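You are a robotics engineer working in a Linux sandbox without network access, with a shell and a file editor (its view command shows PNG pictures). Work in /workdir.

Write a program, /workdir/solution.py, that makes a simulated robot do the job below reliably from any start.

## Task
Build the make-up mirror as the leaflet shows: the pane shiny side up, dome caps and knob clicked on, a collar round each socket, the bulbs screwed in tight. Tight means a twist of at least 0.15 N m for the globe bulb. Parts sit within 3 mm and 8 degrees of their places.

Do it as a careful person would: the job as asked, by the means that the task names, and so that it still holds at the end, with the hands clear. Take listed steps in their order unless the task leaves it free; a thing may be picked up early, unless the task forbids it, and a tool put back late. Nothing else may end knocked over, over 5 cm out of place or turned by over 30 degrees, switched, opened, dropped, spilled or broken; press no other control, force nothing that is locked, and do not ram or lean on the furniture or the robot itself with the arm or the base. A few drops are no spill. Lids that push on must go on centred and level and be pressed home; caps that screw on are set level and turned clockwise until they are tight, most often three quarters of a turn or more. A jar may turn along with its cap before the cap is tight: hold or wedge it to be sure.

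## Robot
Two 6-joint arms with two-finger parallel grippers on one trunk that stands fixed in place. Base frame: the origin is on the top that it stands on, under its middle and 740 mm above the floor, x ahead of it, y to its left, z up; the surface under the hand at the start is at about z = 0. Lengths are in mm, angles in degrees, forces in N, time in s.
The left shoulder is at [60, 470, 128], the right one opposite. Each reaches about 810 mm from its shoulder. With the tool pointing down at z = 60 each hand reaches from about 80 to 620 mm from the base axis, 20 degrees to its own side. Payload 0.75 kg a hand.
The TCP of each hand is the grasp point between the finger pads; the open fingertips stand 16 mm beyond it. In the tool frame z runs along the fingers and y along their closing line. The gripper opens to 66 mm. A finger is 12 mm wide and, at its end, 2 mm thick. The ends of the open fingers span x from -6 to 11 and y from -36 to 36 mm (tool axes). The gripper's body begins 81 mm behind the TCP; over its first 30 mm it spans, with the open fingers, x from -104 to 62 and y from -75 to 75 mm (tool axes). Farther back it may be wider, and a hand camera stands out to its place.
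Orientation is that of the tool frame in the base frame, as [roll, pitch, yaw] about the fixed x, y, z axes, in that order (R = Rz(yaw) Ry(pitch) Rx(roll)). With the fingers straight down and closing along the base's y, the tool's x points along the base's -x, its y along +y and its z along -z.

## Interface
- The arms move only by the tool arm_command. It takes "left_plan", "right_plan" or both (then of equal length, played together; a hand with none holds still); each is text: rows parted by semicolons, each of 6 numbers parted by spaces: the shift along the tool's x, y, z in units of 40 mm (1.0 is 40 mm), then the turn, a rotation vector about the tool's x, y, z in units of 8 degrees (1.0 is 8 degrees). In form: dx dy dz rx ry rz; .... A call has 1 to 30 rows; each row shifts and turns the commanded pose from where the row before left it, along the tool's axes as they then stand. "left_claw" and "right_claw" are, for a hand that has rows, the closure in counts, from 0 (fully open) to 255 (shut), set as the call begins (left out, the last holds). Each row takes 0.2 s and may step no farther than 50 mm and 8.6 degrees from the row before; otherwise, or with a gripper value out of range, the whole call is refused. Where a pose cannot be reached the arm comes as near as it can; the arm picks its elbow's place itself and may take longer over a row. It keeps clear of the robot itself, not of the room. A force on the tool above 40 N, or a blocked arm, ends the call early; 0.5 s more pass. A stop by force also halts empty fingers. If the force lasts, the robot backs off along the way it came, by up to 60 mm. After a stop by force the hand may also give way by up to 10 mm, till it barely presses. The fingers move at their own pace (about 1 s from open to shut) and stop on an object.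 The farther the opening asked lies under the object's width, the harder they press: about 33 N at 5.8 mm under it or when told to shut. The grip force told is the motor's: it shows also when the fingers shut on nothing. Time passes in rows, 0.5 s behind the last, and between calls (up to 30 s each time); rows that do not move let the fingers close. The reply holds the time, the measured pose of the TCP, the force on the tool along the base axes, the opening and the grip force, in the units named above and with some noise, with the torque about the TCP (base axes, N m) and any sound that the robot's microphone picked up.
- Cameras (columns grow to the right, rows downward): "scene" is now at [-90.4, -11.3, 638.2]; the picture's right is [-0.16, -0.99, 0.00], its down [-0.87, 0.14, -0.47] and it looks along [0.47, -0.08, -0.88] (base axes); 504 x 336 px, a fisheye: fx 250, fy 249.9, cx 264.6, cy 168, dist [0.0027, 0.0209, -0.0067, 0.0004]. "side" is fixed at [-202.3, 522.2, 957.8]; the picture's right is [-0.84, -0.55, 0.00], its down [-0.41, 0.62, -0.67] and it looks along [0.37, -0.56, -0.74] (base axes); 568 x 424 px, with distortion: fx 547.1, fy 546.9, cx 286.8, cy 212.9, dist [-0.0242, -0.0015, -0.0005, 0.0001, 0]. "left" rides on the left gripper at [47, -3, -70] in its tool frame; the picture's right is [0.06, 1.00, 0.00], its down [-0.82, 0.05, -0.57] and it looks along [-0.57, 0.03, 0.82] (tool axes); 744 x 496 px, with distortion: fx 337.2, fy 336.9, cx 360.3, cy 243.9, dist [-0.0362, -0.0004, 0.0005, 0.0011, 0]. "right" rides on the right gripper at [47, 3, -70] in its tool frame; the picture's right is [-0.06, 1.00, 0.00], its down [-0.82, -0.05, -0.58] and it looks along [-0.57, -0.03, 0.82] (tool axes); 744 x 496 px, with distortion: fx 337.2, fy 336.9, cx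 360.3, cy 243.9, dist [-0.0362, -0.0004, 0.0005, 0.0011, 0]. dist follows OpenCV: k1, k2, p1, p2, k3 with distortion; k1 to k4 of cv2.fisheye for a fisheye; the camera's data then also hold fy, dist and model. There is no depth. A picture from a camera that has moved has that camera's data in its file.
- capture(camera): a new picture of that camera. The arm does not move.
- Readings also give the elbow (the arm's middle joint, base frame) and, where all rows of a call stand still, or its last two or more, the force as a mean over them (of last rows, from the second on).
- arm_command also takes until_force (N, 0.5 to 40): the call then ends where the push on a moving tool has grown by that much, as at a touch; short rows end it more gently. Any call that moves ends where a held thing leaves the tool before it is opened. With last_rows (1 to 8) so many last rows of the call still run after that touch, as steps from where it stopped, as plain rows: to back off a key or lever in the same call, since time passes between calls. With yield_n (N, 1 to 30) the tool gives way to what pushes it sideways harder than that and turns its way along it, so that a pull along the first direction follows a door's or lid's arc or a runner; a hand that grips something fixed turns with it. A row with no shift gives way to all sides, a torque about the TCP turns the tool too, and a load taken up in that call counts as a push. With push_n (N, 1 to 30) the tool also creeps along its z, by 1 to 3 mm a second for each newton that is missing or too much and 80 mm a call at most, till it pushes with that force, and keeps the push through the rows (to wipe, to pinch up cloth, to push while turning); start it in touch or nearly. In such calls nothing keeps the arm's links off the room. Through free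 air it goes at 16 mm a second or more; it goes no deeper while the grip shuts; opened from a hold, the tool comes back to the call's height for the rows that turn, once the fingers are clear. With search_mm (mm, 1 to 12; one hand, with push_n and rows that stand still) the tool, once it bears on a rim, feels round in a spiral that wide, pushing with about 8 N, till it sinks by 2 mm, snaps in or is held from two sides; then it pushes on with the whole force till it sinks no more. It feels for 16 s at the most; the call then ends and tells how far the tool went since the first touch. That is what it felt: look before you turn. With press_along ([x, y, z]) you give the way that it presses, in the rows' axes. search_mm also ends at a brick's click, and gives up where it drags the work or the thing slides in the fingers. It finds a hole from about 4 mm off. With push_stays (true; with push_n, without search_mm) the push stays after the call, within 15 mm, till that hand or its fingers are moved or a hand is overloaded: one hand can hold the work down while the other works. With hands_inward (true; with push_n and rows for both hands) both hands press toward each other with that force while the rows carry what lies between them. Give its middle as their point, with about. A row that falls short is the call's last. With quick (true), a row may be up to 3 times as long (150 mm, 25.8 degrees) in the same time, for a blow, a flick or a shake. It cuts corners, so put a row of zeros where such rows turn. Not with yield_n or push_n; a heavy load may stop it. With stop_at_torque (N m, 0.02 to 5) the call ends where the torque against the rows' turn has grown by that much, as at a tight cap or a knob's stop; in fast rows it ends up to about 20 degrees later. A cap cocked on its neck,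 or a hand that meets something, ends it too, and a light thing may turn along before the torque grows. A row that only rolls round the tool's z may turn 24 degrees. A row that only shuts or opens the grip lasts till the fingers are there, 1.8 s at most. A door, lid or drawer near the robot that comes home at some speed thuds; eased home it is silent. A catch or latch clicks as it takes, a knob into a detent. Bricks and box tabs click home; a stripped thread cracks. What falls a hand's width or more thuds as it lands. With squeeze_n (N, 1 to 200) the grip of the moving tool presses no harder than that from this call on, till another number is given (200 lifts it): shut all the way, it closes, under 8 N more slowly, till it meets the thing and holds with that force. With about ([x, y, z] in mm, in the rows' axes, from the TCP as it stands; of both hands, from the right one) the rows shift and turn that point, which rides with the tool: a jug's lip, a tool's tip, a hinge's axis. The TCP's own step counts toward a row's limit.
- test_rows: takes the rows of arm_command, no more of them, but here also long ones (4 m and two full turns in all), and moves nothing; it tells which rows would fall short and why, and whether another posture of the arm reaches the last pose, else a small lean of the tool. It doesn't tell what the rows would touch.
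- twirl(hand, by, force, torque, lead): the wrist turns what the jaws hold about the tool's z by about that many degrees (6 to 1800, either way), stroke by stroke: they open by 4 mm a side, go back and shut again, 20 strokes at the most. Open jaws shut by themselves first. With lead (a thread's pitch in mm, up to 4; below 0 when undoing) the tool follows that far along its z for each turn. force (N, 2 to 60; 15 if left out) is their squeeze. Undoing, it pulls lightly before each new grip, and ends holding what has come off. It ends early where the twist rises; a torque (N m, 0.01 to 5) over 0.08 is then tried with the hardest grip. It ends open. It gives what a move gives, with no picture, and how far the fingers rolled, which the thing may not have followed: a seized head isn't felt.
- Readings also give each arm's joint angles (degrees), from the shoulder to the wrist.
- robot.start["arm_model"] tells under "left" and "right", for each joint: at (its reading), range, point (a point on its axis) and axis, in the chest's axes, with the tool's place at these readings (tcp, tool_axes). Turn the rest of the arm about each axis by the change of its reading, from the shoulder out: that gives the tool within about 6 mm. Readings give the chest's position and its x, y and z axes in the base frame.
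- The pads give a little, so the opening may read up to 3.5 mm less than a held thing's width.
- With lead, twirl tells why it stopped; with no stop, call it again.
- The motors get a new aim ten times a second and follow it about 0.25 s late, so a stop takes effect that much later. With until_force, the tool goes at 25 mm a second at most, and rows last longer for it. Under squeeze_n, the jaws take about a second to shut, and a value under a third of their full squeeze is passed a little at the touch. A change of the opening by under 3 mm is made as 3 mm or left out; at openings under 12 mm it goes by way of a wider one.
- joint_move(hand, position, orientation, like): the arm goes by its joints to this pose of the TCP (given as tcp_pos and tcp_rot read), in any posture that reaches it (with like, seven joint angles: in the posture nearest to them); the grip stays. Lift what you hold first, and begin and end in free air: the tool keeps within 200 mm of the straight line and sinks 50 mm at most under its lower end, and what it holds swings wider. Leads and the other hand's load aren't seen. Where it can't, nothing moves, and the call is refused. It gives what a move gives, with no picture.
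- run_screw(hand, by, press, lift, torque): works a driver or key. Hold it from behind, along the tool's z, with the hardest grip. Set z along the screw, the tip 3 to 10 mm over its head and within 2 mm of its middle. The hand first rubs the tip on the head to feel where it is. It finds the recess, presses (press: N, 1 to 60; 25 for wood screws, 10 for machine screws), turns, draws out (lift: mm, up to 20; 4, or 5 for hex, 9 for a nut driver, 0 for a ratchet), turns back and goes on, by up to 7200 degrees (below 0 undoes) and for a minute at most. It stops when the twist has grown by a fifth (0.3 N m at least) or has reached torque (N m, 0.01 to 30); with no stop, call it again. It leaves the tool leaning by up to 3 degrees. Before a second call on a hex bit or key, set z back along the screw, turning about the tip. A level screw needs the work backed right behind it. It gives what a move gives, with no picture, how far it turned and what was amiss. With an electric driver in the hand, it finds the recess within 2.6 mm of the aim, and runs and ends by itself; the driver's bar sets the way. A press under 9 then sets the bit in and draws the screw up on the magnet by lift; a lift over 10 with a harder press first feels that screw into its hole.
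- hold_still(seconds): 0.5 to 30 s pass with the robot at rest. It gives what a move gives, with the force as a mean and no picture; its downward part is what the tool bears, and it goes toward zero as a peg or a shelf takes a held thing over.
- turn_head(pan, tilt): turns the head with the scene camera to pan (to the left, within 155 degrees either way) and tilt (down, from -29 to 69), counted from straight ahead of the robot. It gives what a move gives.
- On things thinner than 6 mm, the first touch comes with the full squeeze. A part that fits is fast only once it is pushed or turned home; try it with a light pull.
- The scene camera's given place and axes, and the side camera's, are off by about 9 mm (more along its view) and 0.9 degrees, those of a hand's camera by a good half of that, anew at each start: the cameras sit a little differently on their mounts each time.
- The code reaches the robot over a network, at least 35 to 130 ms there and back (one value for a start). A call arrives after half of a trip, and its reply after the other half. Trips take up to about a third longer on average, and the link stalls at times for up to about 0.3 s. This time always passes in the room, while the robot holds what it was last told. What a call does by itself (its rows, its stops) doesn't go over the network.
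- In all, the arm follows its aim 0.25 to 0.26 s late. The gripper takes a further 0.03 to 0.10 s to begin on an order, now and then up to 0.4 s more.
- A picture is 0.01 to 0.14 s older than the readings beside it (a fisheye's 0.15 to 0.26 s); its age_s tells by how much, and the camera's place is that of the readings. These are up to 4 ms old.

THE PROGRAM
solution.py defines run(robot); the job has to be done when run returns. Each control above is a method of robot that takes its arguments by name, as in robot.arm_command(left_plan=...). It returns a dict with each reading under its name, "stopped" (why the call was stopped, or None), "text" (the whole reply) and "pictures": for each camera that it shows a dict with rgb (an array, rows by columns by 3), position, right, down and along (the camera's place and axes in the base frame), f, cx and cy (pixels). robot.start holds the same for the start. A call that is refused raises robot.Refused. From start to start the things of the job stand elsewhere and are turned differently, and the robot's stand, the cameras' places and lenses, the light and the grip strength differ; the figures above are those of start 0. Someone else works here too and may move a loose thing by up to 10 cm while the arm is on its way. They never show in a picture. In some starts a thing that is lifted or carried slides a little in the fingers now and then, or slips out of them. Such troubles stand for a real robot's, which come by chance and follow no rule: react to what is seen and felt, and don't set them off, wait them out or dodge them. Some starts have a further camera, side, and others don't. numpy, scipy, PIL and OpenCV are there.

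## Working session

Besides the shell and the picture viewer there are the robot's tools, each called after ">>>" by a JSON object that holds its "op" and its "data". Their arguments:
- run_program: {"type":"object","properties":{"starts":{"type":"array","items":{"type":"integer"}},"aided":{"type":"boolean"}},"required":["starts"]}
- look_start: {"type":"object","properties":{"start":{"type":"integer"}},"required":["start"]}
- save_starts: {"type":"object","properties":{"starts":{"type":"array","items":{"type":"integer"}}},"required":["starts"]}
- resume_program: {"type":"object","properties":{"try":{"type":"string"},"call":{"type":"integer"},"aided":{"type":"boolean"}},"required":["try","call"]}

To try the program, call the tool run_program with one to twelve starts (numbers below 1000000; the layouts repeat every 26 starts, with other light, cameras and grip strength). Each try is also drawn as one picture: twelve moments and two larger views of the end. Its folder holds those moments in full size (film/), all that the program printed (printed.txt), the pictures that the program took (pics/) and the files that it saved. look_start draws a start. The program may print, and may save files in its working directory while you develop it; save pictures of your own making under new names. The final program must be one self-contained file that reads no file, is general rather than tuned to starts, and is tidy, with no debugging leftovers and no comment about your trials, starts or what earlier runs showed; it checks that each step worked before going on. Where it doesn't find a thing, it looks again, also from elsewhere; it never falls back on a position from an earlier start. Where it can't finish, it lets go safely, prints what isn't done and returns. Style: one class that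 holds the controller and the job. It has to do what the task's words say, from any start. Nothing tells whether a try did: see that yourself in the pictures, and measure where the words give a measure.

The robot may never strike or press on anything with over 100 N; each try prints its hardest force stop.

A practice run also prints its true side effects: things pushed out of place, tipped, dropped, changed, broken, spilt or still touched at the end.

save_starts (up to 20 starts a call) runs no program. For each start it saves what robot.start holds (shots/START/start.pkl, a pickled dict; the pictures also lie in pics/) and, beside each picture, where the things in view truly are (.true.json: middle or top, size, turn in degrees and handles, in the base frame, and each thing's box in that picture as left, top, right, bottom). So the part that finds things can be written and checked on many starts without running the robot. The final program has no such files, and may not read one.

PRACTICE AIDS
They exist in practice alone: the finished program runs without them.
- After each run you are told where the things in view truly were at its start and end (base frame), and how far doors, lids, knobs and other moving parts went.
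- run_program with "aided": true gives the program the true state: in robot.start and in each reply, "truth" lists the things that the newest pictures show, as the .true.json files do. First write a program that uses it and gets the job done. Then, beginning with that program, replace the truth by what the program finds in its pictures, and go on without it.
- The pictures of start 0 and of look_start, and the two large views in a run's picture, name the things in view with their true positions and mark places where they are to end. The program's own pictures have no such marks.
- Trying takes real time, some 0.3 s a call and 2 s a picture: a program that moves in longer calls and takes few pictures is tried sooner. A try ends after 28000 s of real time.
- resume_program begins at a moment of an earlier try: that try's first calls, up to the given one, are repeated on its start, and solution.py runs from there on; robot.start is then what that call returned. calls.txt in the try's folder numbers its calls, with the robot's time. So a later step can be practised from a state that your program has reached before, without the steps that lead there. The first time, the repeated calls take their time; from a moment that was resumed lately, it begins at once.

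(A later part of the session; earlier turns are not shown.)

```bash
cd /workdir; cat src/a_geometry.py src/c_motion.py
```

```text
"""Builds the make-up mirror: pane, dome caps, knob, socket collars and bulbs, in the leaflet's order.

The arms' readings are some degrees off, so each arm first calibrates itself on pictures of the mirror frame.
Things are then located by fitting their outlines to the hand cameras' pictures, before each grasp and again
in the hand. Poses are 4 x 4 matrices in the base frame; lengths are in mm and angles in degrees.
"""
import itertools
from types import SimpleNamespace as Record

import cv2
import numpy as np
from numpy.linalg import inv, norm

# ---- The things of the job. Round parts have their origin on their axis, with z up when they are fitted. ----

BOARD_TOP, BORDER_TOP, STANDOFF_TOP, SOCKET_TOP, PIN_TOP, SHAFT_TOP, RACK_TOP, REST_TOP = 32, 35, 48, 50, 62, 47, 24, 30
FRAME_HALF, BOARD_HALF, BORDER_WIDTH = np.array([175, 130]), np.array([163, 118]), 10.6
PANE_HALF, PANE_THICKNESS, RACK_HALF = np.array([85, 90]), 5, np.array([65, 105])
LEAFLET_HALF_WIDTH, LEAFLET_LEAN, LEAFLET_TOP = 210, np.tan(np.radians(30)), 290
HOLES = np.array([(x, y) for x in (-66, 66) for y in (-71, 71)])
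PANE_SEAT = np.array([0, 18])
STUDS, SHAFT = HOLES + PANE_SEAT, np.array([0, -98])
SOCKETS = np.array([(x, y) for x in (-130, 130) for y in (80, 0, -80)])
RACK_HOLES = np.array([(x, y) for x in (-37, 37) for y in (-74, 0, 74)])
COLLAR_BORE = 11.9
LYING_LEAN, THREAD_PITCH, THREAD_LENGTH = 74, 2.8, 8.4
TIGHT = 0.3  # N m as read: the 0.15 that is asked, the wrist's friction and a margin
BULB_LENGTH = 57.5  # from the middle of the globe to the end of the base

# Heights of the origin: entry, where the part meets its seat; engaged, where it cannot fall off; seated, at the end.
# outline: convex pieces as (radius, height) rings.
CAP = Record(name="dome cap", colour="gold", radius=9, height=16, seats=STUDS, entry=PIN_TOP, engaged=58, seated=53,
             outline=[[(9, 0), (9, 10.8), (7.4, 13), (4, 16)]])
KNOB = Record(name="knob", colour="dark", radius=12, height=18, seats=[SHAFT], entry=SHAFT_TOP, engaged=43, seated=35,
              outline=[[(12, 0), (12, 17), (11, 18)]])
COLLAR = Record(name="collar", colour="gold", radius=18, height=16, seats=SOCKETS, entry=SOCKET_TOP, engaged=43.5,
                seated=BOARD_TOP, outline=[[(18, 0), (18, 16)]])
BULB = Record(name="bulb", colour="white", radius=22.5, height=22.5, seats=SOCKETS, entry=SOCKET_TOP + BULB_LENGTH,
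              engaged=103.5, seated=91,
              outline=[[(18.1, -13.8), (13.7, -27.9)], [(13.7, -27.9), (12.8, -38.4), (11.1, -42.1)],
                       [(6.5, -42.1), (6.5, -BULB_LENGTH)]])
KINDS = (CAP, KNOB, COLLAR, BULB)

# ---- The robot. Joints: waist, shoulder, elbow, forearm roll, wrist pitch, wrist roll. ----

UPPER_ARM, FOREARM, HAND = np.array([59.55, 0, 300]), 300, 199.8
STRAIGHTEST_ELBOW = 27
JOINT_RANGE = np.array([(-76.5, -70, STRAIGHTEST_ELBOW - 6, -170, 11, -172), (62, 67, 159, 170, 124, 172)])  # left arm
JOINT_STIFFNESS = np.array([43, 265, 227, 10.4, 37, 10.4])  # N m for a radian
MIRRORED = np.array([-1, 1, 1, -1, 1, -1])
OPEN_WIDTH = 66
FULL_SQUEEZE = 200
RELAY_COST = 3  # what laying a part down on the way adds to the cost of a plan
DEAD_END = 40  # the cost of a place from which no arm can take a part
GLOBE_GRIP = np.array([0, 0, 4])  # the point of the tool that lies at a globe's middle while it is turned
BEARING_DOWN = (0, 0.4, 0, 0, 0, 0)  # a lead of the shoulder that keeps a resting hand from creeping upward
HOVER = 45  # how far short of a grasp the last look is taken
CLICK_FORCES = (0, 5, 8, 11, 14, 17, 20)  # N on top of the light push that has seated a part
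PECKS = [(r * np.cos(2.4 * i), r * np.sin(2.4 * i), 0)  # where a part is tried, round the middle of its seat
         for i, r in enumerate((0, 0, 0.9, 0.9, 0.9, 1.2, 1.2, 1.4, 1.4))]
FINGER_CORNERS = np.array([(8.8, -33.1, 15.7), (-0.95, -32.7, 14.7), (8.8, 33.1, 15.7), (-0.95, 32.7, 14.7)])
# Cuts through a finger, from its tip: z, least and most x, inner and outer face beyond half the opening.
FINGER_CUTS = [(15.7, -1, 9, 0, 2), (-22, -12, 15, 2.2, 20), (-35, -16, 16, 3, 24), (-38, -17, 24.5, 3, 26),
               (-50, -20, 29, 3.5, 30), (-72, -24, 30, 3, 31)]
# Balls (x, y, z, radius) that cover a finger, with y beyond half the opening, and the rest of the gripper.
FINGER_BALLS = np.array([(1, 1, 13.5, 2.2), (7, 1, 13.5, 2.2), (0, 2, 6, 4), (7, 2, 6, 4), (3, 4, -4, 7.5),
                         (2, 6, -16, 11), (1, 11, -33, 17), (3, 14, -60, 25)])
BODY_BALLS = np.array([(x, y, -95, 21) for x in (-17, 10) for y in (-60, -30, 0, 30, 60)]
                      + [(52, 0, -79, 17), (35, 0, -92, 14), (-45, 0, -130, 22), (-82, 0, -124, 34),
                         (-5, 0, -135, 38), (0, 0, -200, 40)])


# ---- Geometry ----

def spin(axis, angle):
    """Rotation matrices about a coordinate axis."""
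    angle = np.radians(angle)
    i, j = (axis + 1) % 3, (axis + 2) % 3
    R = np.zeros(np.shape(angle) + (3, 3))
    R[..., axis, axis] = 1
    R[..., i, i] = R[..., j, j] = np.cos(angle)
    R[..., j, i], R[..., i, j] = np.sin(angle), -np.sin(angle)
    return R


def pose(R=np.eye(3), at=(0, 0, 0)):
    R, at = np.asarray(R, float), np.asarray(at, float)
    M = np.zeros(np.broadcast_shapes(R.shape[:-2], at.shape[:-1]) + (4, 4))
    M[..., :3, :3], M[..., :3, 3], M[..., 3, 3] = R, at, 1
    return M


def shift(x, y, z):
    return pose(at=(x, y, z))


def lifted(M, height):
    return shift(0, 0, height) @ M


def carry(M, points):
    """Points (or one point) of a body, given the body's pose or poses."""
    points = np.asarray(points, float)
    if points.ndim == 1:
        return M[..., :3, :3] @ points + M[..., :3, 3]
    return points @ np.swapaxes(M[..., :3, :3], -1, -2) + M[..., None, :3, 3]


def twist(v):
    """The pose of a shift and a rotation vector."""
    return pose(cv2.Rodrigues(np.radians(np.asarray(v[3:], float)))[0], v[:3])


def untwist(M):
    w = np.stack([M[..., 2, 1] - M[..., 1, 2], M[..., 0, 2] - M[..., 2, 0], M[..., 1, 0] - M[..., 0, 1]], -1) / 2
    sine = norm(w, axis=-1) + 1e-12
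    angle = np.degrees(np.arctan2(sine, (M[..., 0, 0] + M[..., 1, 1] + M[..., 2, 2] - 1) / 2))
    return np.concatenate([M[..., :3, 3], w * (angle / sine)[..., None]], -1)


def unit(v):
    return v / (norm(v, axis=-1, keepdims=True) + 1e-12)


def bearing(v):
    return np.degrees(np.arctan2(v[..., 1], v[..., 0]))


def lean_of(M):
    """The angle between a pose's z axis and the vertical."""
    return np.degrees(np.arccos(np.clip(M[..., 2, 2], -1, 1)))


def flat(M, height=0):
    return pose(spin(2, bearing(M[:3, 0])), (M[0, 3], M[1, 3], height))


def tool_turn(heading, tilt, slope=0):
    """The camera faces the heading, the fingers lean that way by tilt, and their closing line has this slope."""
    return spin(2, heading) @ spin(0, slope) @ spin(1, 180 - np.asarray(tilt))


def tool_poses(point, offset, headings, tilts, slopes=(0,)):
    """Tool poses that bring the tool's point `offset` to `point`, and the tilt of each."""
    heading, tilt, slope = (a.ravel() for a in np.meshgrid(headings, tilts, slopes))
    R = tool_turn(heading, tilt, slope)
    return pose(R, point - R @ np.asarray(offset, float)), tilt


def turn_onto(a, b):
    """The least rotation that brings the direction a onto b."""
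    axis = np.cross(a, b)
    return cv2.Rodrigues(unit(axis) * np.arctan2(norm(axis), a @ b))[0]


def placements(grip, point, lean, headings=range(0, 360, 10)):
    """Tool poses that bring a held part's origin to a point with its axis leaning so, the closing line about level."""
    tilts = np.arange(-85, 86)
    off = abs(lean_of(tool_turn(0, tilts) @ grip[:3, :3]) - lean)
    R = tool_turn(0, tilts[(off + 0.1 * abs(tilts)).argmin()])
    axis = R @ grip[:3, 2]
    R = spin(2, np.array(headings)) @ turn_onto(axis, spin(2, bearing(axis)) @ spin(1, lean)[:, 2]) @ R
    return pose(R, point - R @ grip[:3, 3])


def pane_hold(edge, slew, flip, tilt=0, width=PANE_THICKNESS, depth=28):
    """The tool pose in which the lower finger, `depth` from its tip, lies at a point of the pane's lower edge.

    edge: a pose at that point with x into the pane; slew: the fingers' angle from x; flip: the camera's side.
    """
    along, up = spin(2, slew)[:, 0], np.array([0, 0, flip])
    R = np.stack([np.cross(up, along), up, along], 1)
    return edge @ pose(spin(1, tilt)) @ pose(R, R @ (-4, 0, depth - 16) + (0, 0, width / 2))


def hinged(edge, distance, tilt):
    """An edge of the pane, raised by tilting the pane about a line that far from it."""
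    return edge @ pose(spin(1, tilt), (distance, 0, 0)) @ shift(-distance, 0, 0)


def ring(radius, centre, count=32):
    angle = np.arange(count) * 2 * np.pi / count
    return np.asarray(centre, float) + radius * np.stack([np.cos(angle), np.sin(angle), 0 * angle], 1)


def ball(radius, centre):
    rim = ring(radius, (0, 0, 0), 8)
    return centre + np.vstack([rim, rim @ spin(0, 90), rim @ spin(1, 90)])


def solve(misfit, x, steps, scale=np.inf):
    """Gauss-Newton with a unit prior on x; misfits well over `scale` count little."""
    for _ in range(steps):
        r = misfit(x)
        J = np.stack([(misfit(x + 1e-3 * e) - r) / 1e-3 for e in np.eye(len(x))], 1)
        weighted = J.T / (1 + (r / scale) ** 2)
        x = x - np.linalg.solve(weighted @ J + np.eye(len(x)), weighted @ r + x)
    return x


def cheapest(options):
    return min((option for option in options if np.isfinite(option.cost)), key=lambda option: option.cost, default=None)


def block(M, half, top, rounding=0, bottom=-100, lean=0):
    """An obstacle: an upright rounded box about a pose, which may lean along the pose's x."""
    return M[0, 3], M[1, 3], np.radians(bearing(M[:3, 0])), half[0], half[1], rounding, bottom, top, lean


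def post(at, radius, top, lean=0):
    return block(shift(at[0], at[1], 0), (0, 0), top, radius, lean=lean)


def distance_to(blocks, points):
    """The signed distance from each point to the nearest obstacle."""
    x, y, yaw, half_x, half_y, rounding, bottom, top, lean = np.array(blocks, np.float32).T
    points = points.astype(np.float32)
    dx, dy, z = points[..., 0, None] - x, points[..., 1, None] - y, points[..., 2, None]
    a = abs(dx * np.cos(yaw) + dy * np.sin(yaw) - lean * z) - half_x
    b = abs(dy * np.cos(yaw) - dx * np.sin(yaw)) - half_y
    side = np.sqrt(np.maximum(a, 0) ** 2 + np.maximum(b, 0) ** 2) + np.minimum(np.maximum(a, b), 0) - rounding
    side, over = side / np.sqrt(1 + lean ** 2), np.maximum(z - top, bottom - z)
    return (np.sqrt(np.maximum(side, 0) ** 2 + np.maximum(over, 0) ** 2) + np.minimum(np.maximum(side, over), 0)).min(-1)


def block_points(obstacle):
    """Points on an obstacle's surface whose hull is the obstacle."""
    x, y, yaw, half_x, half_y, rounding, bottom, top, lean = obstacle
    edge = ring(1, (0, 0, 0), 12) @ spin(2, 15)
    edge = rounding * edge + np.sign(edge) * (half_x, half_y, 0)
    edge = np.vstack([edge, (edge + np.roll(edge, 1, 0)) / 2])
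    points = np.vstack([edge + (lean * z, 0, z) for z in np.linspace(max(bottom, 0), top, 3)])
    return carry(pose(spin(2, np.degrees(yaw)), (x, y, 0)), points)


def part_blocks(kind, M):
    """A loose or fitted part as obstacles."""
    if kind is BULB:
        balls = [(0, 22.5), (-32, 14), (-52, 8)]
    elif M[2, 2] > 0.9:
        return [post(M[:3, 3], kind.radius, M[2, 3] + kind.height)]
    else:
        balls = [(kind.height / 2, kind.radius + 2)]
    return [post(at, radius, at[2] + radius) for z, radius in balls for at in [carry(M, (0, 0, z))]]


# ---- Arm model, in axes at the shoulder ----

def forward(q):
    """The tool's pose, the elbow and the wrist for joint angles."""
    q = np.moveaxis(np.asarray(q, float), -1, 0)
    upper = spin(2, q[0]) @ spin(1, q[1])
    fore = upper @ spin(1, q[2] - 90)
    hand = fore @ spin(0, q[3]) @ spin(1, q[4]) @ spin(0, q[5])
    elbow = upper @ UPPER_ARM
    wrist = elbow + FOREARM * fore[..., 0]
    return pose(hand @ spin(1, 90), wrist + HAND * hand[..., 0]), elbow, wrist


def backward(M):
    """Joint angles for tool poses, with the elbow up and the wrist bent forward; NaN where out of reach."""
    wrist = M[..., :3, 3] - HAND * M[..., :3, 2]
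    upper, span = norm(UPPER_ARM), norm(wrist, axis=-1)
    crook = np.degrees(np.arctan2(UPPER_ARM[0], UPPER_ARM[2]))
    with np.errstate(invalid="ignore"):
        shoulder = np.degrees(np.arccos(wrist[..., 2] / span)
                              - np.arccos((upper ** 2 + span ** 2 - FOREARM ** 2) / (2 * upper * span))) - crook
        elbow = np.degrees(np.arccos((span ** 2 - upper ** 2 - FOREARM ** 2) / (2 * upper * FOREARM))) + crook
    waist = bearing(wrist)
    W = spin(1, 90 - shoulder - elbow) @ spin(2, -waist) @ M[..., :3, :3] @ spin(1, -90)
    return np.stack([waist, shoulder, elbow, np.degrees(np.arctan2(W[..., 1, 0], -W[..., 2, 0])),
                     np.degrees(np.arccos(np.clip(W[..., 0, 0], -1, 1))),
                     np.degrees(np.arctan2(W[..., 0, 1], W[..., 0, 2]))], -1)


def joint_lag(q, sense):
    """How far the command has to lead the soft joints, by their load and the sense in which each last moved."""
    tool, elbow, wrist = forward(q)
    hand = carry(tool, (-15, 0, -110))
    outward = spin(2, q[0])[:, 0] / 1000
    on_shoulder = (hand / 2 + (wrist + elbow) / 4) @ outward
    on_elbow = (0.7 * hand + 0.15 * wrist - 0.85 * elbow) @ outward
    forearm = unit(wrist - elbow)
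    axes = np.array([forearm, unit(np.cross(forearm, tool[:3, 2]))])
    on_wrist = np.cross(hand - wrist, axes)[:, 2] / 1000
    sag = np.r_[0, 2.7 * on_shoulder, 1.85 * on_elbow, 2.3 * on_wrist, 0]
    return sense * (0.08, 0.15 + 1.35 * on_shoulder, 0.35, 0.12, 0.13, 0.15) - sag


def joint_give(q, point):
    """How far each soft joint gives for a newton that pushes up at a point of the tool."""
    levers = (carry(forward(q + np.eye(6))[0], point) - carry(forward(q)[0], point))[:, 2] / np.radians(1000)
    return np.degrees(levers / JOINT_STIFFNESS)


def rows_between(poses):
    """The steps from pose to pose in the units of arm_command, each cut up to fit a row."""
    rows = []
    for start, end in zip(poses, poses[1:]):
        step = untwist(inv(start) @ end)
        count = int(max(norm(step[:3]) / 49, norm(step[3:]) / 8.4)) + 1
        stops = np.array([twist(step * i / count) for i in range(count + 1)])
        rows += list(untwist(inv(stops[:-1]) @ stops[1:]) / (40, 40, 40, 8, 8, 8))
    return rows


# What the robot's own controller keeps the grippers out of, by its readings.
KEEP_OUT = [post((60, 470), 113, 165), post((60, -470), 113, 165), post((0, 0), 55, 700, lean=-0.03)]


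def gripper_balls(width):
    finger = FINGER_BALLS + (0, width / 2, 0, 0)
    return np.vstack([finger, finger * (1, -1, 1, 1), BODY_BALLS])


def fingers_lowest(tools, width):
    """The height of the fingers' lowest point in each tool pose."""
    balls = gripper_balls(width)[:2 * len(FINGER_BALLS)]
    return (carry(tools, balls[:, :3])[..., 2] - balls[:, 3]).min(-1)
< truncated lines 320-340 >
...unt = inv(arm.shoulder @ forward(arm.q)[0]) @ camera

    # ---- Arms ----

    @staticmethod
    def new_arm(name, side):
        """base, offset and mount are the true shoulder, joint zeros and camera, once calibrated."""
        shoulder = shift(60, 470 * side, 128)
        return Record(name=name, side=side, shoulder=shoulder, base=shoulder, offset=np.zeros(6), mount=None,
                      read_mount=None, q=None, sense=np.zeros(6), width=OPEN_WIDTH, held=None, calibrated=False,
                      range=JOINT_RANGE if side > 0 else np.sort(JOINT_RANGE * MIRRORED, axis=0),
                      home=np.array([12 * side, -12, 82, 0, 105, 0.]))

    def read(self, reply):
        for arm in self.arms:
            roll, pitch, yaw = reply[arm.name + "_tcp_rot"]
            tool = pose(spin(2, yaw) @ spin(1, pitch) @ spin(0, roll), reply[arm.name + "_tcp_pos"])
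            q = backward(inv(arm.shoulder) @ tool)
            if not np.isfinite(q).all():
                q = np.delete(reply[arm.name + "_joint angles"], 2) * (MIRRORED if arm.side > 0 else 1)
            arm.q, arm.width = q, reply[arm.name + "_gripper_width"]
        self.snapped |= "snap" in str(reply.get("heard"))
        return reply

    def holder(self):
        return next((arm for arm in self.arms if arm.held), None)

    def nearest_arm(self, point):
        return min(self.arms, key=lambda arm: norm((point - arm.base[:3, 3])[:2]))

    def other(self, arm):
        return self.right if arm is self.left else self.left

    @staticmethod
    def tool(arm, q=None):
        """Where the tool truly is, now or at the joint readings q."""
        return arm.base @ forward((arm.q if q is None else q) + arm.offset)[0]

    @staticmethod
    def joints(arm, tool):
        """The joint readings at which the tool truly has these poses; NaN where it cannot."""
        true = backward(inv(arm.base) @ tool)
        q = true - arm.offset
        allowed = ((q > arm.range[0]) & (q < arm.range[1])).all(-1) & (true[..., 2] > STRAIGHTEST_ELBOW)
        return np.where(allowed[..., None], q, np.nan)

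    @staticmethod
    def leeway(arm, q):
        """How far each joint is from the end of its range."""
        return np.minimum(q - arm.range[0], arm.range[1] - q)

    def command(self, arm, rows, width=None, **options):
        self.busy = arm
        for first in range(0, len(rows), 30):
            options[arm.name + "_plan"] = "; ".join(" ".join("%.5f" % v for v in row) for row in rows[first:first + 30])
            if width is not None:
                options[arm.name + "_claw"] = int(round(255 * (1 - np.clip(width / OPEN_WIDTH, 0, 1))))
            reply = self.read(self.robot.arm_command(**options))
            if reply["stopped"]:
                break
        return reply

    def drive(self, arm, goals, width=None, pace=1.0, rest=None):
        """Move through these joint angles, with the command leading the joints by their lag.

        rest: the share of the lead for friction that stays once the arm is there; under all of it the joints creep on.
        """
        corners = np.vstack([arm.q, goals])
        path = np.vstack([np.linspace(a, b, int(abs(b - a).max()) + 2)[:-1] for a, b in zip(corners, corners[1:])]
                         + [corners[-1]])
        tools = forward(path)[0]
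        steps = untwist(inv(tools[:-1]) @ tools[1:])
        length = np.r_[0, np.cumsum(np.maximum(norm(steps[:, :3], axis=1) / 45, norm(steps[:, 3:], axis=1) / 8) + 1e-9)]
        count = int(length[-1] / pace + 1.9)
        share = np.cumsum(np.r_[0.5, np.ones(count - 2), 0.4] if count > 1 else [1])
        stops = np.stack([np.interp(share / share[-1] * length[-1], length, joint) for joint in path.T], 1)
        commands, last = [arm.q + joint_lag(arm.q, arm.sense)], arm.q
        for q in stops:
            moving = abs(q - last) > 0.04
            arm.sense, last = np.where(moving, np.sign(q - last), arm.sense), np.where(moving, q, last)
            commands.append(q + joint_lag(q, arm.sense))
        commands += commands[-1:] * 2
        if rest is not None:
            arm.sense = np.zeros(6) + rest
            commands += [commands[-1], stops[-1] + joint_lag(stops[-1], arm.sense)]
        reply = self.command(arm, rows_between(forward(commands)[0]), width)
        if reply["stopped"]:
            raise RuntimeError("the %s arm was stopped: %s" % (arm.name, reply["stopped"]))
        return reply

    def line(self, arm, start, end):
        """Joint angles along the straight way between two poses of the tool."""
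        step = untwist(inv(start) @ end)
        count = int(max(norm(step[:3]) / 8, norm(step[3:]) / 3)) + 1
        return self.joints(arm, np.array([start @ twist(step * (i + 1) / count) for i in range(count)]))

    def glide(self, arm, goal, width=None, pace=0.5, rest=None):
        way = self.line(arm, self.tool(arm), goal)
        if np.isnan(way[-1]).any():
            raise RuntimeError("the %s arm cannot reach its goal" % arm.name)
        return self.drive(arm, way[~np.isnan(way).any(1)], width, pace, rest)

    def settle(self, arm, goal, point, within, depth=None, rest=0):
        """Glide to a pose, and correct until the tool's `point` is that near its place, across and in height.

        The joints stick and jump, so the demand is eased from try to try. Corrections that add up mean that it is blocked.
        """
        self.glide(arm, goal, rest=rest)
        offs = []
        for ease in 1, 1, 1, 1, 1, 1.3, 1.6, 2, 2, 2.5, 3, 3, 3, 3:
            tool = self.tool(arm)
            offs.append(carry(tool, point) - carry(goal, point))
            if norm(offs[-1][:2]) < ease * within and abs(offs[-1][2]) < ease * (depth or within):
                return
            if norm(np.sum(offs[1:], axis=0)) > 13:
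                break
            self.glide(arm, tool @ twist(0.7 * untwist(inv(tool) @ goal)), rest=rest)
        raise RuntimeError("the %s arm stays %.0f mm off its goal" % (arm.name, norm(offs[-1])))

    def rise(self, arm, height, width=None):
        """Go straight up, as far as the arm can."""
        way = self.line(arm, self.tool(arm), lifted(self.tool(arm), height))
        way = way[~np.isnan(way).any(1)]
        self.drive(arm, way if len(way) else arm.q - (0, height / 9, 0, 0, 0, 0), width, 0.5)

    def set_fingers(self, arm, width, **options):
        return self.command(arm, np.zeros((1, 6)), width, **options)

    def press(self, arm, force, rows, **options):
        """Creep straight down until the tool pushes with this force."""
        down = [float(v) for v in -self.tool(arm)[2, :3]]
        return self.command(arm, np.zeros((rows, 6)), push_n=force, press_along=down, **options)

    def load_pose(self, arm):
        return self.tool(arm) @ arm.held.grip

    # ---- Keeping clear ----

    def arm_blocks(self, arm):
        """The hand and the forearm as obstacles to the other arm."""
        tool, elbow, wrist = forward(arm.q + arm.offset)
        balls = [(carry(tool, (0, 0, -25)), 50), (carry(tool, (-20, 0, -105)), 90), (wrist, 55), ((wrist + elbow) / 2, 70)]
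        return [block(pose(at=at), (0, 0), at[2] + radius, radius, at[2] - radius)
                for point, radius in balls for at in [carry(arm.base, point)]]

    def base_blocks(self):
        return [post(arm.base[:2, 3], radius, top) for arm in self.arms for radius, top in ((108, 22), (80, 170))]

    def mast_blocks(self):
        foot = (self.left.base[:2, 3] + self.right.base[:2, 3]) / 2 - (60, 0)
        return [post(foot, 55, 45), post(foot, 38, 700, lean=-0.08)]

    def rack_blocks(self):
        return [] if self.rack is None else [block(self.rack, RACK_HALF, RACK_TOP)]

    def furniture(self):
        blocks = self.base_blocks() + self.mast_blocks() + self.rack_blocks() + [block(shift(850, 0, 0), (60, 2000), 2000)]
        if self.leaflet is not None:
            blocks.append(block(self.leaflet @ shift(36, 0, 0), (40, LEAFLET_HALF_WIDTH), LEAFLET_TOP, 6, lean=LEAFLET_LEAN))
        if self.rest is not None:
            blocks.append(block(self.rest, (45, 45), REST_TOP))
        return blocks

    def pane_blocks(self):
        if self.pane is None:
            return []
        heights = carry(self.pane, np.c_[HOLES * 1.3, np.zeros(4)])[:, 2]
        return [block(self.pane, PANE_HALF, heights.max() + PANE_THICKNESS, bottom=heights.min())]

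    def frame_blocks(self):
        if self.frame is None:
            return []
        blocks = [block(self.frame, FRAME_HALF, BOARD_TOP)]
        for axis, side in itertools.product((0, 1), (-1, 1)):
            across = np.eye(2)[axis]
            middle = pose(at=np.r_[side * across * (FRAME_HALF - 6), 0])
            blocks.append(block(self.frame @ middle, np.where(across, 6, FRAME_HALF), BORDER_TOP))
        for places, radius, top in (SOCKETS, 11, SOCKET_TOP), (STUDS, 8, STANDOFF_TOP), (STUDS, 3.5, PIN_TOP), ([SHAFT], 3, SHAFT_TOP):
            blocks += [post(self.on_frame(place), radius, top) for place in places]
        return blocks

    def on_frame(self, place, height=0):
        return carry(self.frame, np.r_[place, height])

    def seat_pose(self, part):
        return self.frame @ shift(*part.kind.seats[part.seat], part.height)

    def ground(self, point):
        """The heights at which a part could rest at this point."""
        def over(M, half):
            return M is not None and (abs(carry(inv(M), point)[:2]) < half).all()

        if self.pane_fitted and over(self.pane, PANE_HALF):
            return [STANDOFF_TOP + PANE_THICKNESS]
        if over(self.frame, FRAME_HALF):
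            on_socket = norm(carry(inv(self.frame), point)[:2] - SOCKETS, axis=1).min() < 14
            return [BOARD_TOP] + [SOCKET_TOP] * int(on_socket)
        return [RACK_TOP if over(self.rack, RACK_HALF) else 0]

    def obstacles(self, skip=None):
        blocks = self.furniture() + self.frame_blocks() + ([] if skip == "pane" else self.pane_blocks())
        for part in self.loose:
            blocks += [] if part is skip else part_blocks(part.kind, part.pose)
        for part in self.fitted:
            blocks += [] if part is skip else part_blocks(part.kind, self.seat_pose(part))
        return blocks

    @staticmethod
    def load_balls(held):
        """Balls that cover a held thing, in the tool's axes."""
        if held is None:
            return np.zeros((0, 4))
        if held.kind is BULB:
            balls = np.array([(0, 0, 0, 22.5), (0, 0, -32, 14), (0, 0, -51, 7)])
        elif held.kind is None:
            balls = np.array([(x, y, 2.5, 6) for x in np.linspace(-82, 82, 7) for y in np.linspace(-87, 87, 7)])
        else:
            balls = np.array([(0, 0, held.kind.height / 2, held.kind.radius + 1)])
        return np.c_[carry(held.grip, balls[:, :3]), balls[:, 3]]

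    def gaps(self, arm, q, blocks, width, load=None):
        """For each set of joint angles, the room around each ball of the gripper, its load and the forearm."""
        q = np.atleast_2d(q)
        tool, elbow, wrist = forward(q + arm.offset)
        balls = np.vstack([gripper_balls(width), self.load_balls(load)])
        forearm = np.stack([elbow + share * (wrist - elbow) for share in (0, 0.3, 0.55, 0.8)], 1)
        points = carry(arm.base, np.concatenate([carry(tool, balls[:, :3]), forearm], 1))
        room = np.concatenate([distance_to(blocks, points[i:i + 64]) for i in range(0, len(points), 64)])
        read = carry(arm.shoulder @ forward(q)[0], gripper_balls(width)[:, :3])
        room[:, :read.shape[1]] = np.minimum(room[:, :read.shape[1]], distance_to(KEEP_OUT, read))
        return np.minimum(room, points[..., 2]) - np.r_[balls[:, 3], [36] * 4]

    def crowding(self, arm, q, blocks, width, margin=1):
        """A cost for coming near things: infinite where the arm cannot go or would come within the margin."""
        cost, reached = np.full(len(q), np.inf), ~np.isnan(q).any(1)
        if reached.any():
            gaps = self.gaps(arm, q[reached], blocks, width)
            radius = np.r_[gripper_balls(width)[:, 3], [36] * 4]
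            least, ample = np.where(radius > 13, 2.5, 0) + margin - 1, np.minimum(1.5 * radius, 22)
            near = (np.maximum(1 - gaps / ample, 0) ** 2).sum(1)
            cost[reached] = np.where((gaps > least).all(1), near, np.inf)
        return cost

    @staticmethod
    def effort(start, q):
        """Roughly the seconds that a move takes."""
        return np.nan_to_num(norm((q - start) * (1.6, 1.6, 1.3, 1, 1, 1), axis=-1) / 40, nan=np.inf)

    def unease(self, tools):
        """A cost for tool poses like those at which something went wrong before."""
        cost = np.zeros(len(tools))
        for shunned in self.shunned:
            apart = untwist(inv(shunned) @ tools)
            cost += 4 * ((norm(apart[:, :3], axis=1) < 70) & (norm(apart[:, 3:], axis=1) < 22))
        return cost

    def travel(self, arm, goal, width=None, pace=1.0):
        """Go to joint angles in free air, arching over whatever is in the way."""
        if np.isnan(goal).any():
            raise RuntimeError("the %s arm cannot reach its goal" % arm.name)
        blocks, start = self.obstacles() + self.arm_blocks(self.other(arm)), arm.q
        spread = max(arm.width, width or 0)
        raises = [np.array(step, float) for step in [(0, 0, 0, 0, 0, 0), (0, -8, 0, 0, 0, 0), (0, -18, 0, 0, 0, 0),
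                                                     (0, -14, -14, 0, 0, 0), (0, -35, 15, 0, 0, 0)]]
        routes = [[start + a, goal + b] for a in raises for b in raises]
        routes += [[start + a, np.r_[start[0], arm.home[1:5], start[5]], np.r_[goal[0], arm.home[1:5], goal[5]], goal + b]
                   for a in raises[:3] for b in raises[:3]]
        routes = [np.vstack([start, np.clip(route, *arm.range), goal]) for route in routes]
        ends = self.gaps(arm, [start, goal], blocks, spread, arm.held).min(1)
        best = (-np.inf, None)
        for route in sorted(routes, key=lambda route: self.effort(route[:-1], route[1:]).sum()):
            path = np.vstack([np.linspace(a, b, int(abs(b - a).max() / 2) + 2) for a, b in zip(route, route[1:])])
            away = self.effort(start, path), self.effort(goal, path)
            wanted = np.minimum(22, np.minimum(ends[0] - 1 + 15 * away[0], ends[1] - 1 + 15 * away[1]))
            spare = (self.gaps(arm, path, blocks, spread, arm.held).min(1) - wanted).min()
            if spare > best[0]:
                best = (spare, route)
            if spare >= 0:
                break
        if best[0] < -12:
            raise RuntimeError("the %s arm finds no free way" % arm.name)
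        self.drive(arm, best[1][1:], width, pace)
        if norm((self.tool(arm) - self.tool(arm, goal))[:3, 3]) > 25:
            raise RuntimeError("the %s arm fell short of its goal" % arm.name)

    def park(self, arm):
        if abs(arm.q - arm.home)[:5].max() > 5:
            self.travel(arm, np.r_[arm.home[:5], arm.q[5]])
```

```bash
cd /workdir; sed -n 1,30p src/c_motion.py; cat src/d_seeing.py
```

```text
class MirrorBuilder:
    """The controller and the job. A step that goes wrong raises RuntimeError, and is then tried anew."""

    def __init__(self, robot):
        self.robot = robot
        self.casts = {}
        self.frame = self.leaflet = self.rack = self.pane = self.rest = None
        self.pane_fitted = False
        self.loose, self.fitted = [], []
        self.snapped = False
        self.frame_in_doubt = False
        self.searches = 0
        self.shunned = []  # tool poses at which something went wrong; plans keep away from them
        self.left, self.right = self.arms = [self.new_arm("left", 1), self.new_arm("right", -1)]
        self.busy = self.left
        self.read(robot.start)
        for arm in self.arms:
            camera = camera_pose(robot.start["pictures"][arm.name])
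            arm.mount = arm.read_mount = inv(arm.shoulder @ forward(arm.q)[0]) @ camera

    # ---- Arms ----

    @staticmethod
    def new_arm(name, side):
        """base, offset and mount are the true shoulder, joint zeros and camera, once calibrated."""
        shoulder = shift(60, 470 * side, 128)
        return Record(name=name, side=side, shoulder=shoulder, base=shoulder, offset=np.zeros(6), mount=None,
                      read_mount=None, q=None, sense=np.zeros(6), width=OPEN_WIDTH, held=None, calibrated=False,
                      range=JOINT_RANGE if side > 0 else np.sort(JOINT_RANGE * MIRRORED, axis=0),
                      home=np.array([12 * side, -12, 82, 0, 105, 0.]))
    # ---- Looking ----

    def capture(self, camera):
        picture = self.robot.capture(camera=camera)["pictures"][camera]
        if camera not in self.casts:
            self.casts[camera] = colour_cast(picture)
        return make_view(picture, self.casts[camera], camera_pose(picture))

    def look(self, arm, margin=2):
        """A view from a hand's camera at its true pose, with the fingers marked as hiding what lies behind."""
        view = self.capture(arm.name)
        view.tool = self.tool(arm)
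        view.pose = view.tool @ arm.mount
        for piece in finger_pieces(arm.width):
            paint(view, view.hidden, carry(view.tool, piece), margin)
        return view

    @staticmethod
    def hiding(view, bodies, margin=2):
        """The same view, with these bodies hiding what lies behind them too."""
        masked = Record(**vars(view))
        masked.hidden = view.hidden.copy()
        for points in bodies:
            paint(view, masked.hidden, points, margin)
        return masked

    def view_options(self, arm, point, distances, downward):
        """Free joint angles at which the camera sees a point, clear of the fingers, about this steeply."""
        aim = spin(0, 20) @ (0, 0, 1)
        options = [tool_poses(point, carry(arm.mount, aim * distance), np.arange(0, 360, 15), 75 - np.array(downward))[0]
                   for distance in distances]
        q = self.joints(arm, np.concatenate(options))
        q = q[~np.isnan(q).any(1)]
        blocks = self.obstacles() + self.arm_blocks(self.other(arm))
        return q[self.gaps(arm, q, blocks, OPEN_WIDTH, arm.held).min(1) > 30] if len(q) else q

    def look_at(self, arm, point, distance, downward=(90, 80, 70, 60, 50, 40), turn=None):
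        """Look at a point as steeply as the arm can, with the wrist about as it is or turned to `turn`."""
        near = arm.q if turn is None else np.r_[arm.q[:5], turn]
        for angle in downward:
            q = self.view_options(arm, point, [distance], [angle])
            if len(q):
                cost = self.effort(near, q) + self.unease(self.tool(arm, q))
                self.travel(arm, q[cost.argmin()], OPEN_WIDTH if arm.held is None else None)
                return self.look(arm)
        raise RuntimeError("the %s camera cannot be brought to look at %s" % (arm.name, np.round(point)))

    def find_frame(self, view):
        """Search a scene view for the frame; the standoffs, or its last pose, tell which way round it lies."""
        found, score = search_from_above(view, view.masks["pink"], BOARD_TOP, BOARD_HALF, range(-90, 90, 3))
        if score < 0.35:
            return None
        ways = [found, found @ pose(spin(2, 180))]
        if self.frame is not None:
            return max(ways, key=lambda M: M[:3, 0] @ self.frame[:3, 0])
        ways = [fit(view, lambda v, M: frame_traces(v, M, False), M, (10, 10, 0, 0, 0, 3), (4, 3, 2)).pose for M in ways]
        dots = np.vstack([ring(4, np.r_[stud, 42], 6) for stud in STUDS])
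        return min(ways, key=lambda M: sample(view.masks["pink"], project(view, dots, M)[None]).mean())

    def find_large_things(self):
        """Find the frame, the leaflet, the rack and the pane with the scene camera."""
        for pan, tilt in (0, 58), (-25, 55), (25, 55), (0, 45), (0, 68):
            self.read(self.robot.turn_head(pan=pan, tilt=tilt))
            view = self.capture("scene")
            frame = self.find_frame(view)
            if frame is not None:
                break
        else:
            raise RuntimeError("the frame is not to be seen")
        self.frame = frame
        view = self.hiding(view, map(block_points, self.frame_blocks()[:1] + self.base_blocks()), 1)
        other = 1 - 2 * view.masks["green"]
        self.leaflet = fit(view, leaflet_traces, self.find_leaflet(view, other), (15, 15, 0, 0, 0, 4), (6, 4, 3, 2, 2)).pose
        view = self.hiding(view, [carry(self.leaflet, leaflet_face([-1, 1], [0, LEAFLET_TOP]))], 1)
        rack, score = search_from_above(view, view.masks["wood"] - view.masks["green"], RACK_TOP, RACK_HALF, range(-90, 90, 5))
        self.rack = fit(view, rack_traces, rack, (15, 15, 0, 0, 0, 4), (6, 4, 3, 2, 2)).pose if score > 0.7 else None
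        view = self.hiding(view, map(block_points, self.rack_blocks()), 1)
        pane, score = search_from_above(view, other, REST_TOP + PANE_THICKNESS, PANE_HALF, range(-90, 90, 4))
        self.pane = self.rest = lifted(pane, REST_TOP) if score > 0.8 else None

    @staticmethod
    def find_leaflet(view, other):
        """The pose of the leaflet's foot: a leaning sheet with the table beside it and in front of it."""
        other = cv2.GaussianBlur(other * (view.hidden == 0), (0, 0), 1)
        heights, foot = [15, 40, 65, 90], np.linspace(-0.9, 0.9, 8)
        inside = np.vstack([leaflet_face([-0.95, 0.95], heights), leaflet_face(foot, [15])])
        outside = np.vstack([leaflet_face([-1.05, 1.05], heights), leaflet_face(foot, [-4])])
        x, y, yaw = (a.ravel() for a in np.meshgrid(np.arange(400, 680, 7), np.arange(-400, 400, 7), np.arange(-8, 9, 4)))
        poses = pose(spin(2, yaw), np.c_[x, y, 0 * x])
        score = (sample(other, project(view, inside, poses)) - sample(other, project(view, outside, poses))).mean(1)
        return poses[score.argmax()]

    def fit_frame(self, view, start, spread, reaches, bodies=()):
        """Fit the frame to a hand camera's view, leaving out what the pane, the bulbs and these bodies hide."""
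        bodies = list(bodies) + [block_points(obstacle) for obstacle in self.pane_blocks()]
        bodies += [body for part in self.fitted if part.kind is BULB for body in self.bodies(view, BULB, self.seat_pose(part))]
        return fit(self.hiding(view, bodies), lambda v, M: frame_traces(v, M, not self.pane_fitted), start, spread, reaches)

    def sight_frame(self, view):
        """Fit the frame to a view in which it may lie far from where it is expected."""
        moved = search_from_above(view, view.masks["pink"] - view.masks["green"], BOARD_TOP, BOARD_HALF,
                                  bearing(self.frame[:3, 0]) + np.arange(-45, 46, 5))[0]
        return best_fit([self.fit_frame(view, search_frame(view, start, spread), (30, 30, 30, 6, 6, 6), (12, 8, 5, 3, 2, 2))
                         for start, spread in ((self.frame, (15, 15, 15, 4, 4, 4)), (moved, (12, 12, 12, 2.5, 2.5, 2.5)))])

    def measure_frame(self, view, bodies=()):
        """The frame's pose as this view has it, if it shows enough of it. The pose that is kept follows."""
        seen = self.fit_frame(view, self.frame, (1.5, 1.5, 0.6, 0.15, 0.15, 0.4), (12, 7, 4, 2, 2), bodies)
        if seen.count > 14 and seen.share > 0.5 and (seen.count > 120 or norm((seen.pose - self.frame)[:2, 3]) < 6):
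            self.place_frame(seen.pose)
            return seen.pose
        if seen.visible > 45:
            self.frame_in_doubt = True
            raise RuntimeError("the frame is not where it was")
        return self.frame

    def find_frame_again(self, arm):
        self.park(self.other(arm))
        seen = self.sight_frame(self.look_at(arm, self.on_frame((0, 0), BOARD_TOP), 380))
        if seen.count < 80 or seen.share < 0.55:
            raise RuntimeError("the frame is not to be seen")
        self.place_frame(seen.pose)
        self.frame_in_doubt = False

    def place_frame(self, M):
        self.frame = flat(M)
        if self.pane_fitted:
            self.pane = self.frame @ shift(*PANE_SEAT, STANDOFF_TOP)

    @staticmethod
    def bodies(view, kind, M):
        return [carry(M, piece) for piece in part_pieces(view, M, kind)]

    # ---- Calibration ----

    def calibrate(self, arm):
        """Fit the arm's shoulder, joint zeros and camera mount to pictures of the frame and of its own fingertips."""
        middle = self.on_frame((0, 0), BOARD_TOP)
        options = self.view_options(arm, middle, (290, 350, 410), range(50, 100, 8))
        options = options[self.tool(arm, options)[:, 2, 3] > 170]
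        chosen = [options[self.effort(arm.q, options).argmin()]]
        while len(chosen) < 12:
            apart = norm((options[:, None] - np.array(chosen)) * (3, 2.5, 2, 1, 1.2, 0.5), axis=2)
            chosen.append(options[apart.min(1).argmax()])
        first = sorted(chosen[:6], key=lambda q: q[5] * np.sign(np.mean(np.array(chosen[:6])[:, 5]) - arm.q[5]))
        shots, brightest = [], 0
        for q in first + chosen[6:]:
            try:
                self.travel(arm, q, OPEN_WIDTH)
            except RuntimeError as trouble:
                print(trouble)
            view = self.look(arm, margin=30)
            brightest = np.maximum(brightest, view.image.mean(2))
            seen = self.sight_frame(view)
            if seen.count > 150 and seen.share > 0.75:
                shots.append((arm.q, self.frame @ inv(seen.pose) @ view.pose))
                corners = finger_corners(brightest) if len(shots) >= 6 else None
                if self.adjust(arm, shots, view, corners) and corners is not None:
                    arm.calibrated = True
                    return
        raise RuntimeError("the %s arm could not be calibrated" % arm.name)

    def adjust(self, arm, shots, view, corners):
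        """Set the arm's model from (joint readings, true camera pose) pairs; true if it explains them."""
        q, cameras = (np.array(column) for column in zip(*shots))
        spread = np.array([12, 12, 3, 1, 1, 1.5] + [3] * 5 + [3, 3, 5, 0.5, 0.5, 0.5])

        def misfit(x):
            x = x * spread
            arm.base, arm.offset, arm.mount = arm.shoulder @ twist(x[:6]), np.r_[0, x[6:11]], arm.read_mount @ twist(x[11:])
            off = untwist(inv(self.tool(arm, q)) @ cameras @ inv(arm.mount)) * (2.5, 2.5, 2.5, 14, 14, 14)
            tips = [] if corners is None else 3 * (pixels(view, carry(inv(arm.mount), FINGER_CORNERS)) - corners)
            return np.r_[off.ravel(), np.ravel(tips)]

        x = solve(misfit, np.zeros(len(spread)), 3)
        x = solve(misfit, x, 4, scale=np.where(np.arange(len(misfit(x))) < 6 * len(q), 3, np.inf))
        off = abs(misfit(x))
        explained = off[:6 * len(q)].reshape(-1, 6).max(1) < 5
        return explained.sum() >= max(6, len(q) - 2) and off[6 * len(q):].max(initial=0) < 6 and abs(x[:2]).max() < 4

    # ---- Finding the loose parts ----

    def observe(self, view, anywhere=False):
        """Bring what is known of the loose things up to date with a hand camera's view.

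        Parts are looked for on the table and in the rack; with `anywhere`, missing ones also on the frame and the pane.
        """
        self.rack, self.leaflet = self.follow(view, rack_traces, self.rack), self.follow(view, leaflet_traces, self.leaflet)
        known = [carry(self.leaflet, leaflet_face([-1, 1], [0, 80, 160, LEAFLET_TOP]))]
        known += [body for part in self.fitted for body in self.bodies(view, part.kind, self.seat_pose(part))]
        known += map(block_points, self.base_blocks() + self.mast_blocks())
        everywhere = self.hiding(view, known)
        off_pane = self.hiding(everywhere, map(block_points, self.pane_blocks()))
        found = self.spot_bulbs(off_pane)
        bulbs = [body for bulb in found for body in self.bodies(view, BULB, bulb.pose)]
        table = self.hiding(off_pane, bulbs + [block_points(large) for large in self.frame_blocks() + self.rack_blocks()])
        found += self.spot_small_parts(table, (CAP, KNOB, COLLAR))
        for part in list(self.loose):
            middle = project(view, ring(part.kind.radius * 0.75, self.middle(part), 12))
            exposed = in_view(off_pane if part.kind is BULB else table, middle).all() and self.range_of(view, part.pose) < 450
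            if exposed and sample(view.masks[part.kind.colour], middle[None]).mean() < 0.1:
                self.forget(part)
        for new in found:
            self.remember(view, new)
        if anywhere:
            border = self.hiding(everywhere, bulbs + [block_points(edge) for edge in self.frame_blocks()[1:5]], 0)
            for kind in self.missing():
                found = self.spot_bulbs(everywhere, True) if kind is BULB else self.spot_small_parts(border, [kind])
                for new in sorted(found, key=lambda seen: -seen.whole):
                    if self.lacks(kind):
                        self.remember(view, new)

    def remember(self, view, new):
        """Keep the sighting of a part, unless a much better one of that place is known.

        A bulb that stands in a socket may be partly screwed in, so it does not count as loose.
        """
        for seat in self.open_seats(BULB) if new.kind is BULB and lean_of(new.pose) < 15 else []:
            if norm(self.on_frame(SOCKETS[seat], BULB.seated + 4) - new.pose[:3, 3]) < 15:
                self.note_fitted(BULB, seat, new.pose[2, 3])
                return
        new.doubt = self.range_of(view, new.pose) / new.whole ** 2
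        same = [part for part in self.loose if norm(self.middle(part) - self.middle(new)) < new.kind.radius + 12]
        if all(new.doubt < max(part.doubt, 400) for part in same):
            self.loose = [part for part in self.loose if all(part is not old for old in same)] + [new]

    def forget(self, part):
        self.loose = [other for other in self.loose if other is not part]

    @staticmethod
    def follow(view, traces_of, M):
        """A better pose of the rack or the leaflet, if the view shows it well."""
        if M is None or carry(inv(view.pose), M[:3, 3])[2] < 80:
            return M
        seen = fit(view, traces_of, M, (5, 5, 0, 0, 0, 1), (14, 9, 5, 3, 2))
        return seen.pose if seen.share > 0.8 and seen.count > (20 if norm((seen.pose - M)[:3, 3]) < 5 else 35) else M

    @staticmethod
    def middle(part):
        return carry(part.pose, (0, 0, 0 if part.kind is BULB else part.kind.height / 2))

    @staticmethod
    def range_of(view, M):
        return norm(M[:3, 3] - view.pose[:3, 3])

    def resting_points(self, view, pixel, height):
        """The points that a pixel may show, if they are this high over the table or over something on it."""
        ray, points = sight(view, pixel), []
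        for level in (0, RACK_TOP, BOARD_TOP, SOCKET_TOP, STANDOFF_TOP + PANE_THICKNESS) if ray[2] < -0.45 else []:
            point = view.pose[:3, 3] + ray * (level + height - view.pose[2, 3]) / ray[2]
            if -90 < point[0] < 780 and abs(point[1]) < 820 and level in self.ground(point):
                points.append(point)
        return points

    def spot_small_parts(self, view, kinds):
        found = []
        for kind in kinds:
            mask = ((view.masks[kind.colour] > 0.5) & (view.hidden == 0)).astype(np.uint8)
            mask = cv2.morphologyEx(mask, cv2.MORPH_OPEN, np.ones((3, 3), np.uint8))
            for outline in cv2.findContours(mask, cv2.RETR_EXTERNAL, cv2.CHAIN_APPROX_SIMPLE)[0]:
                blob, tries = cv2.moments(cv2.convexHull(outline)), []
                if blob["m00"] < 50:
                    continue
                for point in self.resting_points(view, (blob["m10"] / blob["m00"], blob["m01"] / blob["m00"]), kind.height / 2):
                    M = pose(at=point - (0, 0, kind.height / 2))
                    area = cv2.contourArea(cv2.convexHull(project(view, part_pieces(view, M, kind)[0], M).astype(np.float32)))
                    if 0.45 < blob["m00"] / area < (1.5 if point[2] < STANDOFF_TOP else 2.2):
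                        tries.append(self.fit_resting(view, kind, point))
                seen = best_fit(tries)
                if seen.share > 0.7 and seen.whole > 0.5:
                    found.append(seen)
        return found

    def fit_part(self, view, kind, start, spread, pivot=None):
        reach = np.clip(1400 / self.range_of(view, start), 3, 12)
        seen = fit(view, lambda v, M: part_traces(v, M, kind), start, spread, (reach, reach * 0.6, 3, 2), pivot)
        seen.kind = kind
        return seen

    def fit_resting(self, view, kind, middle):
        """Fit a small part whose middle would be here if it stood upright; it may have fallen on its side or top."""
        centring = shift(0, 0, -kind.height / 2)
        upright = self.fit_part(view, kind, pose(at=middle) @ centring, (6, 6, 1, 0, 0, 0))
        if upright.share > (0.72 if kind is COLLAR else 0.88):
            return upright
        signed = (2 * view.masks[kind.colour] - 1) * (view.hidden == 0)
        raised = middle + (0, 0, kind.radius - kind.height / 2)
        ways = [pose(spin(2, yaw) @ spin(1, 90), raised) @ centring for yaw in range(0, 360, 15)]
        tries = []
        for start in sorted(ways, key=lambda M: -overlap(view, M, kind, signed))[:3]:
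            tries.append(self.fit_part(view, kind, start, (6, 6, 1, 0, 0, 10), pose(at=raised)))
        if kind is CAP:
            tries.append(self.fit_part(view, kind, pose(spin(1, 180), middle) @ centring, (6, 6, 1, 0, 0, 0)))
        tipped = best_fit(tries)
        return tipped if tipped.share > max(upright.share + 0.15, 0.8) else upright

    def spot_bulbs(self, view, anywhere=False):
        white = ((view.masks["white"] > 0.5) & (view.hidden == 0)).astype(np.uint8)
        depth = cv2.distanceTransform(np.pad(white, 1), cv2.DIST_L2, 5)[1:-1, 1:-1]
        peaks = (depth > 7) & (depth >= cv2.dilate(depth, np.ones((15, 15), np.uint8)))
        found = []
        for row, column in sorted(zip(*np.nonzero(peaks)), key=lambda peak: -depth[peak])[:40]:
            points = self.resting_points(view, (column, row), BULB.radius)
            points += [point for point in self.resting_points(view, (column, row), 45) if point[2] > 45]
            globes = []
            for point in points:
                size = BULB.radius * view.focal[0] / carry(inv(view.pose), point)[2]
                new = all(norm(point - bulb.pose[:3, 3]) > 35 for bulb in found)
                if new and 0.7 < depth[row, column] / size < 1.25 and (anywhere or max(self.ground(point)) < BOARD_TOP):
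                    globes.append(fit(view, body_traces, pose(at=point), (10, 10, 10, 0, 0, 0), (size / 3 + 2, size / 6 + 2, 3, 2)))
            globe = best_fit(globes)
            if globe.share > 0.5 and globe.whole > 0.4:
                seen = self.fit_bulb(view, globe.pose[:3, 3])
                if seen.share > 0.6 and seen.whole > 0.45 and all(norm((seen.pose - bulb.pose)[:3, 3]) > 35 for bulb in found):
                    found.append(seen)
        return found

    def fit_bulb(self, view, middle):
        """Fit a bulb about a globe: it lies, leans on something, or stands in the rack or a socket."""
        bulb = np.maximum(2 * view.masks["white"] - 1, -view.masks["green"] - view.masks["pink"] - 0.2) * (view.hidden == 0)
        ray, ground, tries = unit(middle - view.pose[:3, 3]), self.ground(middle), []
        rests = [(level + BULB.radius, lean) for level in {0, ground[0]} for lean in (LYING_LEAN, 100)]
        rests += [(RACK_TOP + 42, 0)] * (RACK_TOP in ground) + [(BULB.seated + THREAD_LENGTH, 0)] * (SOCKET_TOP in ground)
        for height, lean in rests:
            point = middle + ray * (height - middle[2]) / ray[2]
            if norm(point - middle) < 0.1 * norm(middle - view.pose[:3, 3]) + 5:
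                ways = [pose(spin(2, yaw) @ spin(1, lean), point) for yaw in range(0, 360 if lean else 1, 15)]
                start = max(ways, key=lambda M: overlap(view, M, BULB, bulb))
                ways = [pose(spin(2, yaw) @ start[:3, :3], point) for yaw in (0, -5, 5)]
                start = max(ways, key=lambda M: overlap(view, M, BULB, bulb))
                tries.append(self.fit_part(view, BULB, start, (4, 4, 2, 12, 4, 0), start))
                tries[-1].count *= 0.9 if lean > 90 else 1
        return best_fit(tries)

    def lacks(self, kind):
        """Whether fewer parts of a kind are known than the mirror needs."""
        known = self.loose + self.fitted + [arm.held for arm in self.arms if arm.held]
        return sum(part.kind is kind for part in known) < len(kind.seats)

    def missing(self):
        return [kind for kind in KINDS if self.lacks(kind)]

    def survey(self, arm, anywhere=False, turn=None):
        """Look over this arm's half of the table, until all parts are known."""
        for x, y in (620, 330), (450, 450), (270, 520), (230, 250), (60, 200), (150, -40), (520, 60), (80, 640):
            if self.missing():
                self.glance(arm, np.array([x, y * arm.side, 0]), 400 if turn is None else 330, anywhere, turn)

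    def glance(self, arm, point, distance, anywhere=False, turn=None):
        try:
            self.observe(self.look_at(arm, point, distance, turn=turn), anywhere)
        except RuntimeError as trouble:
            print(trouble)
```

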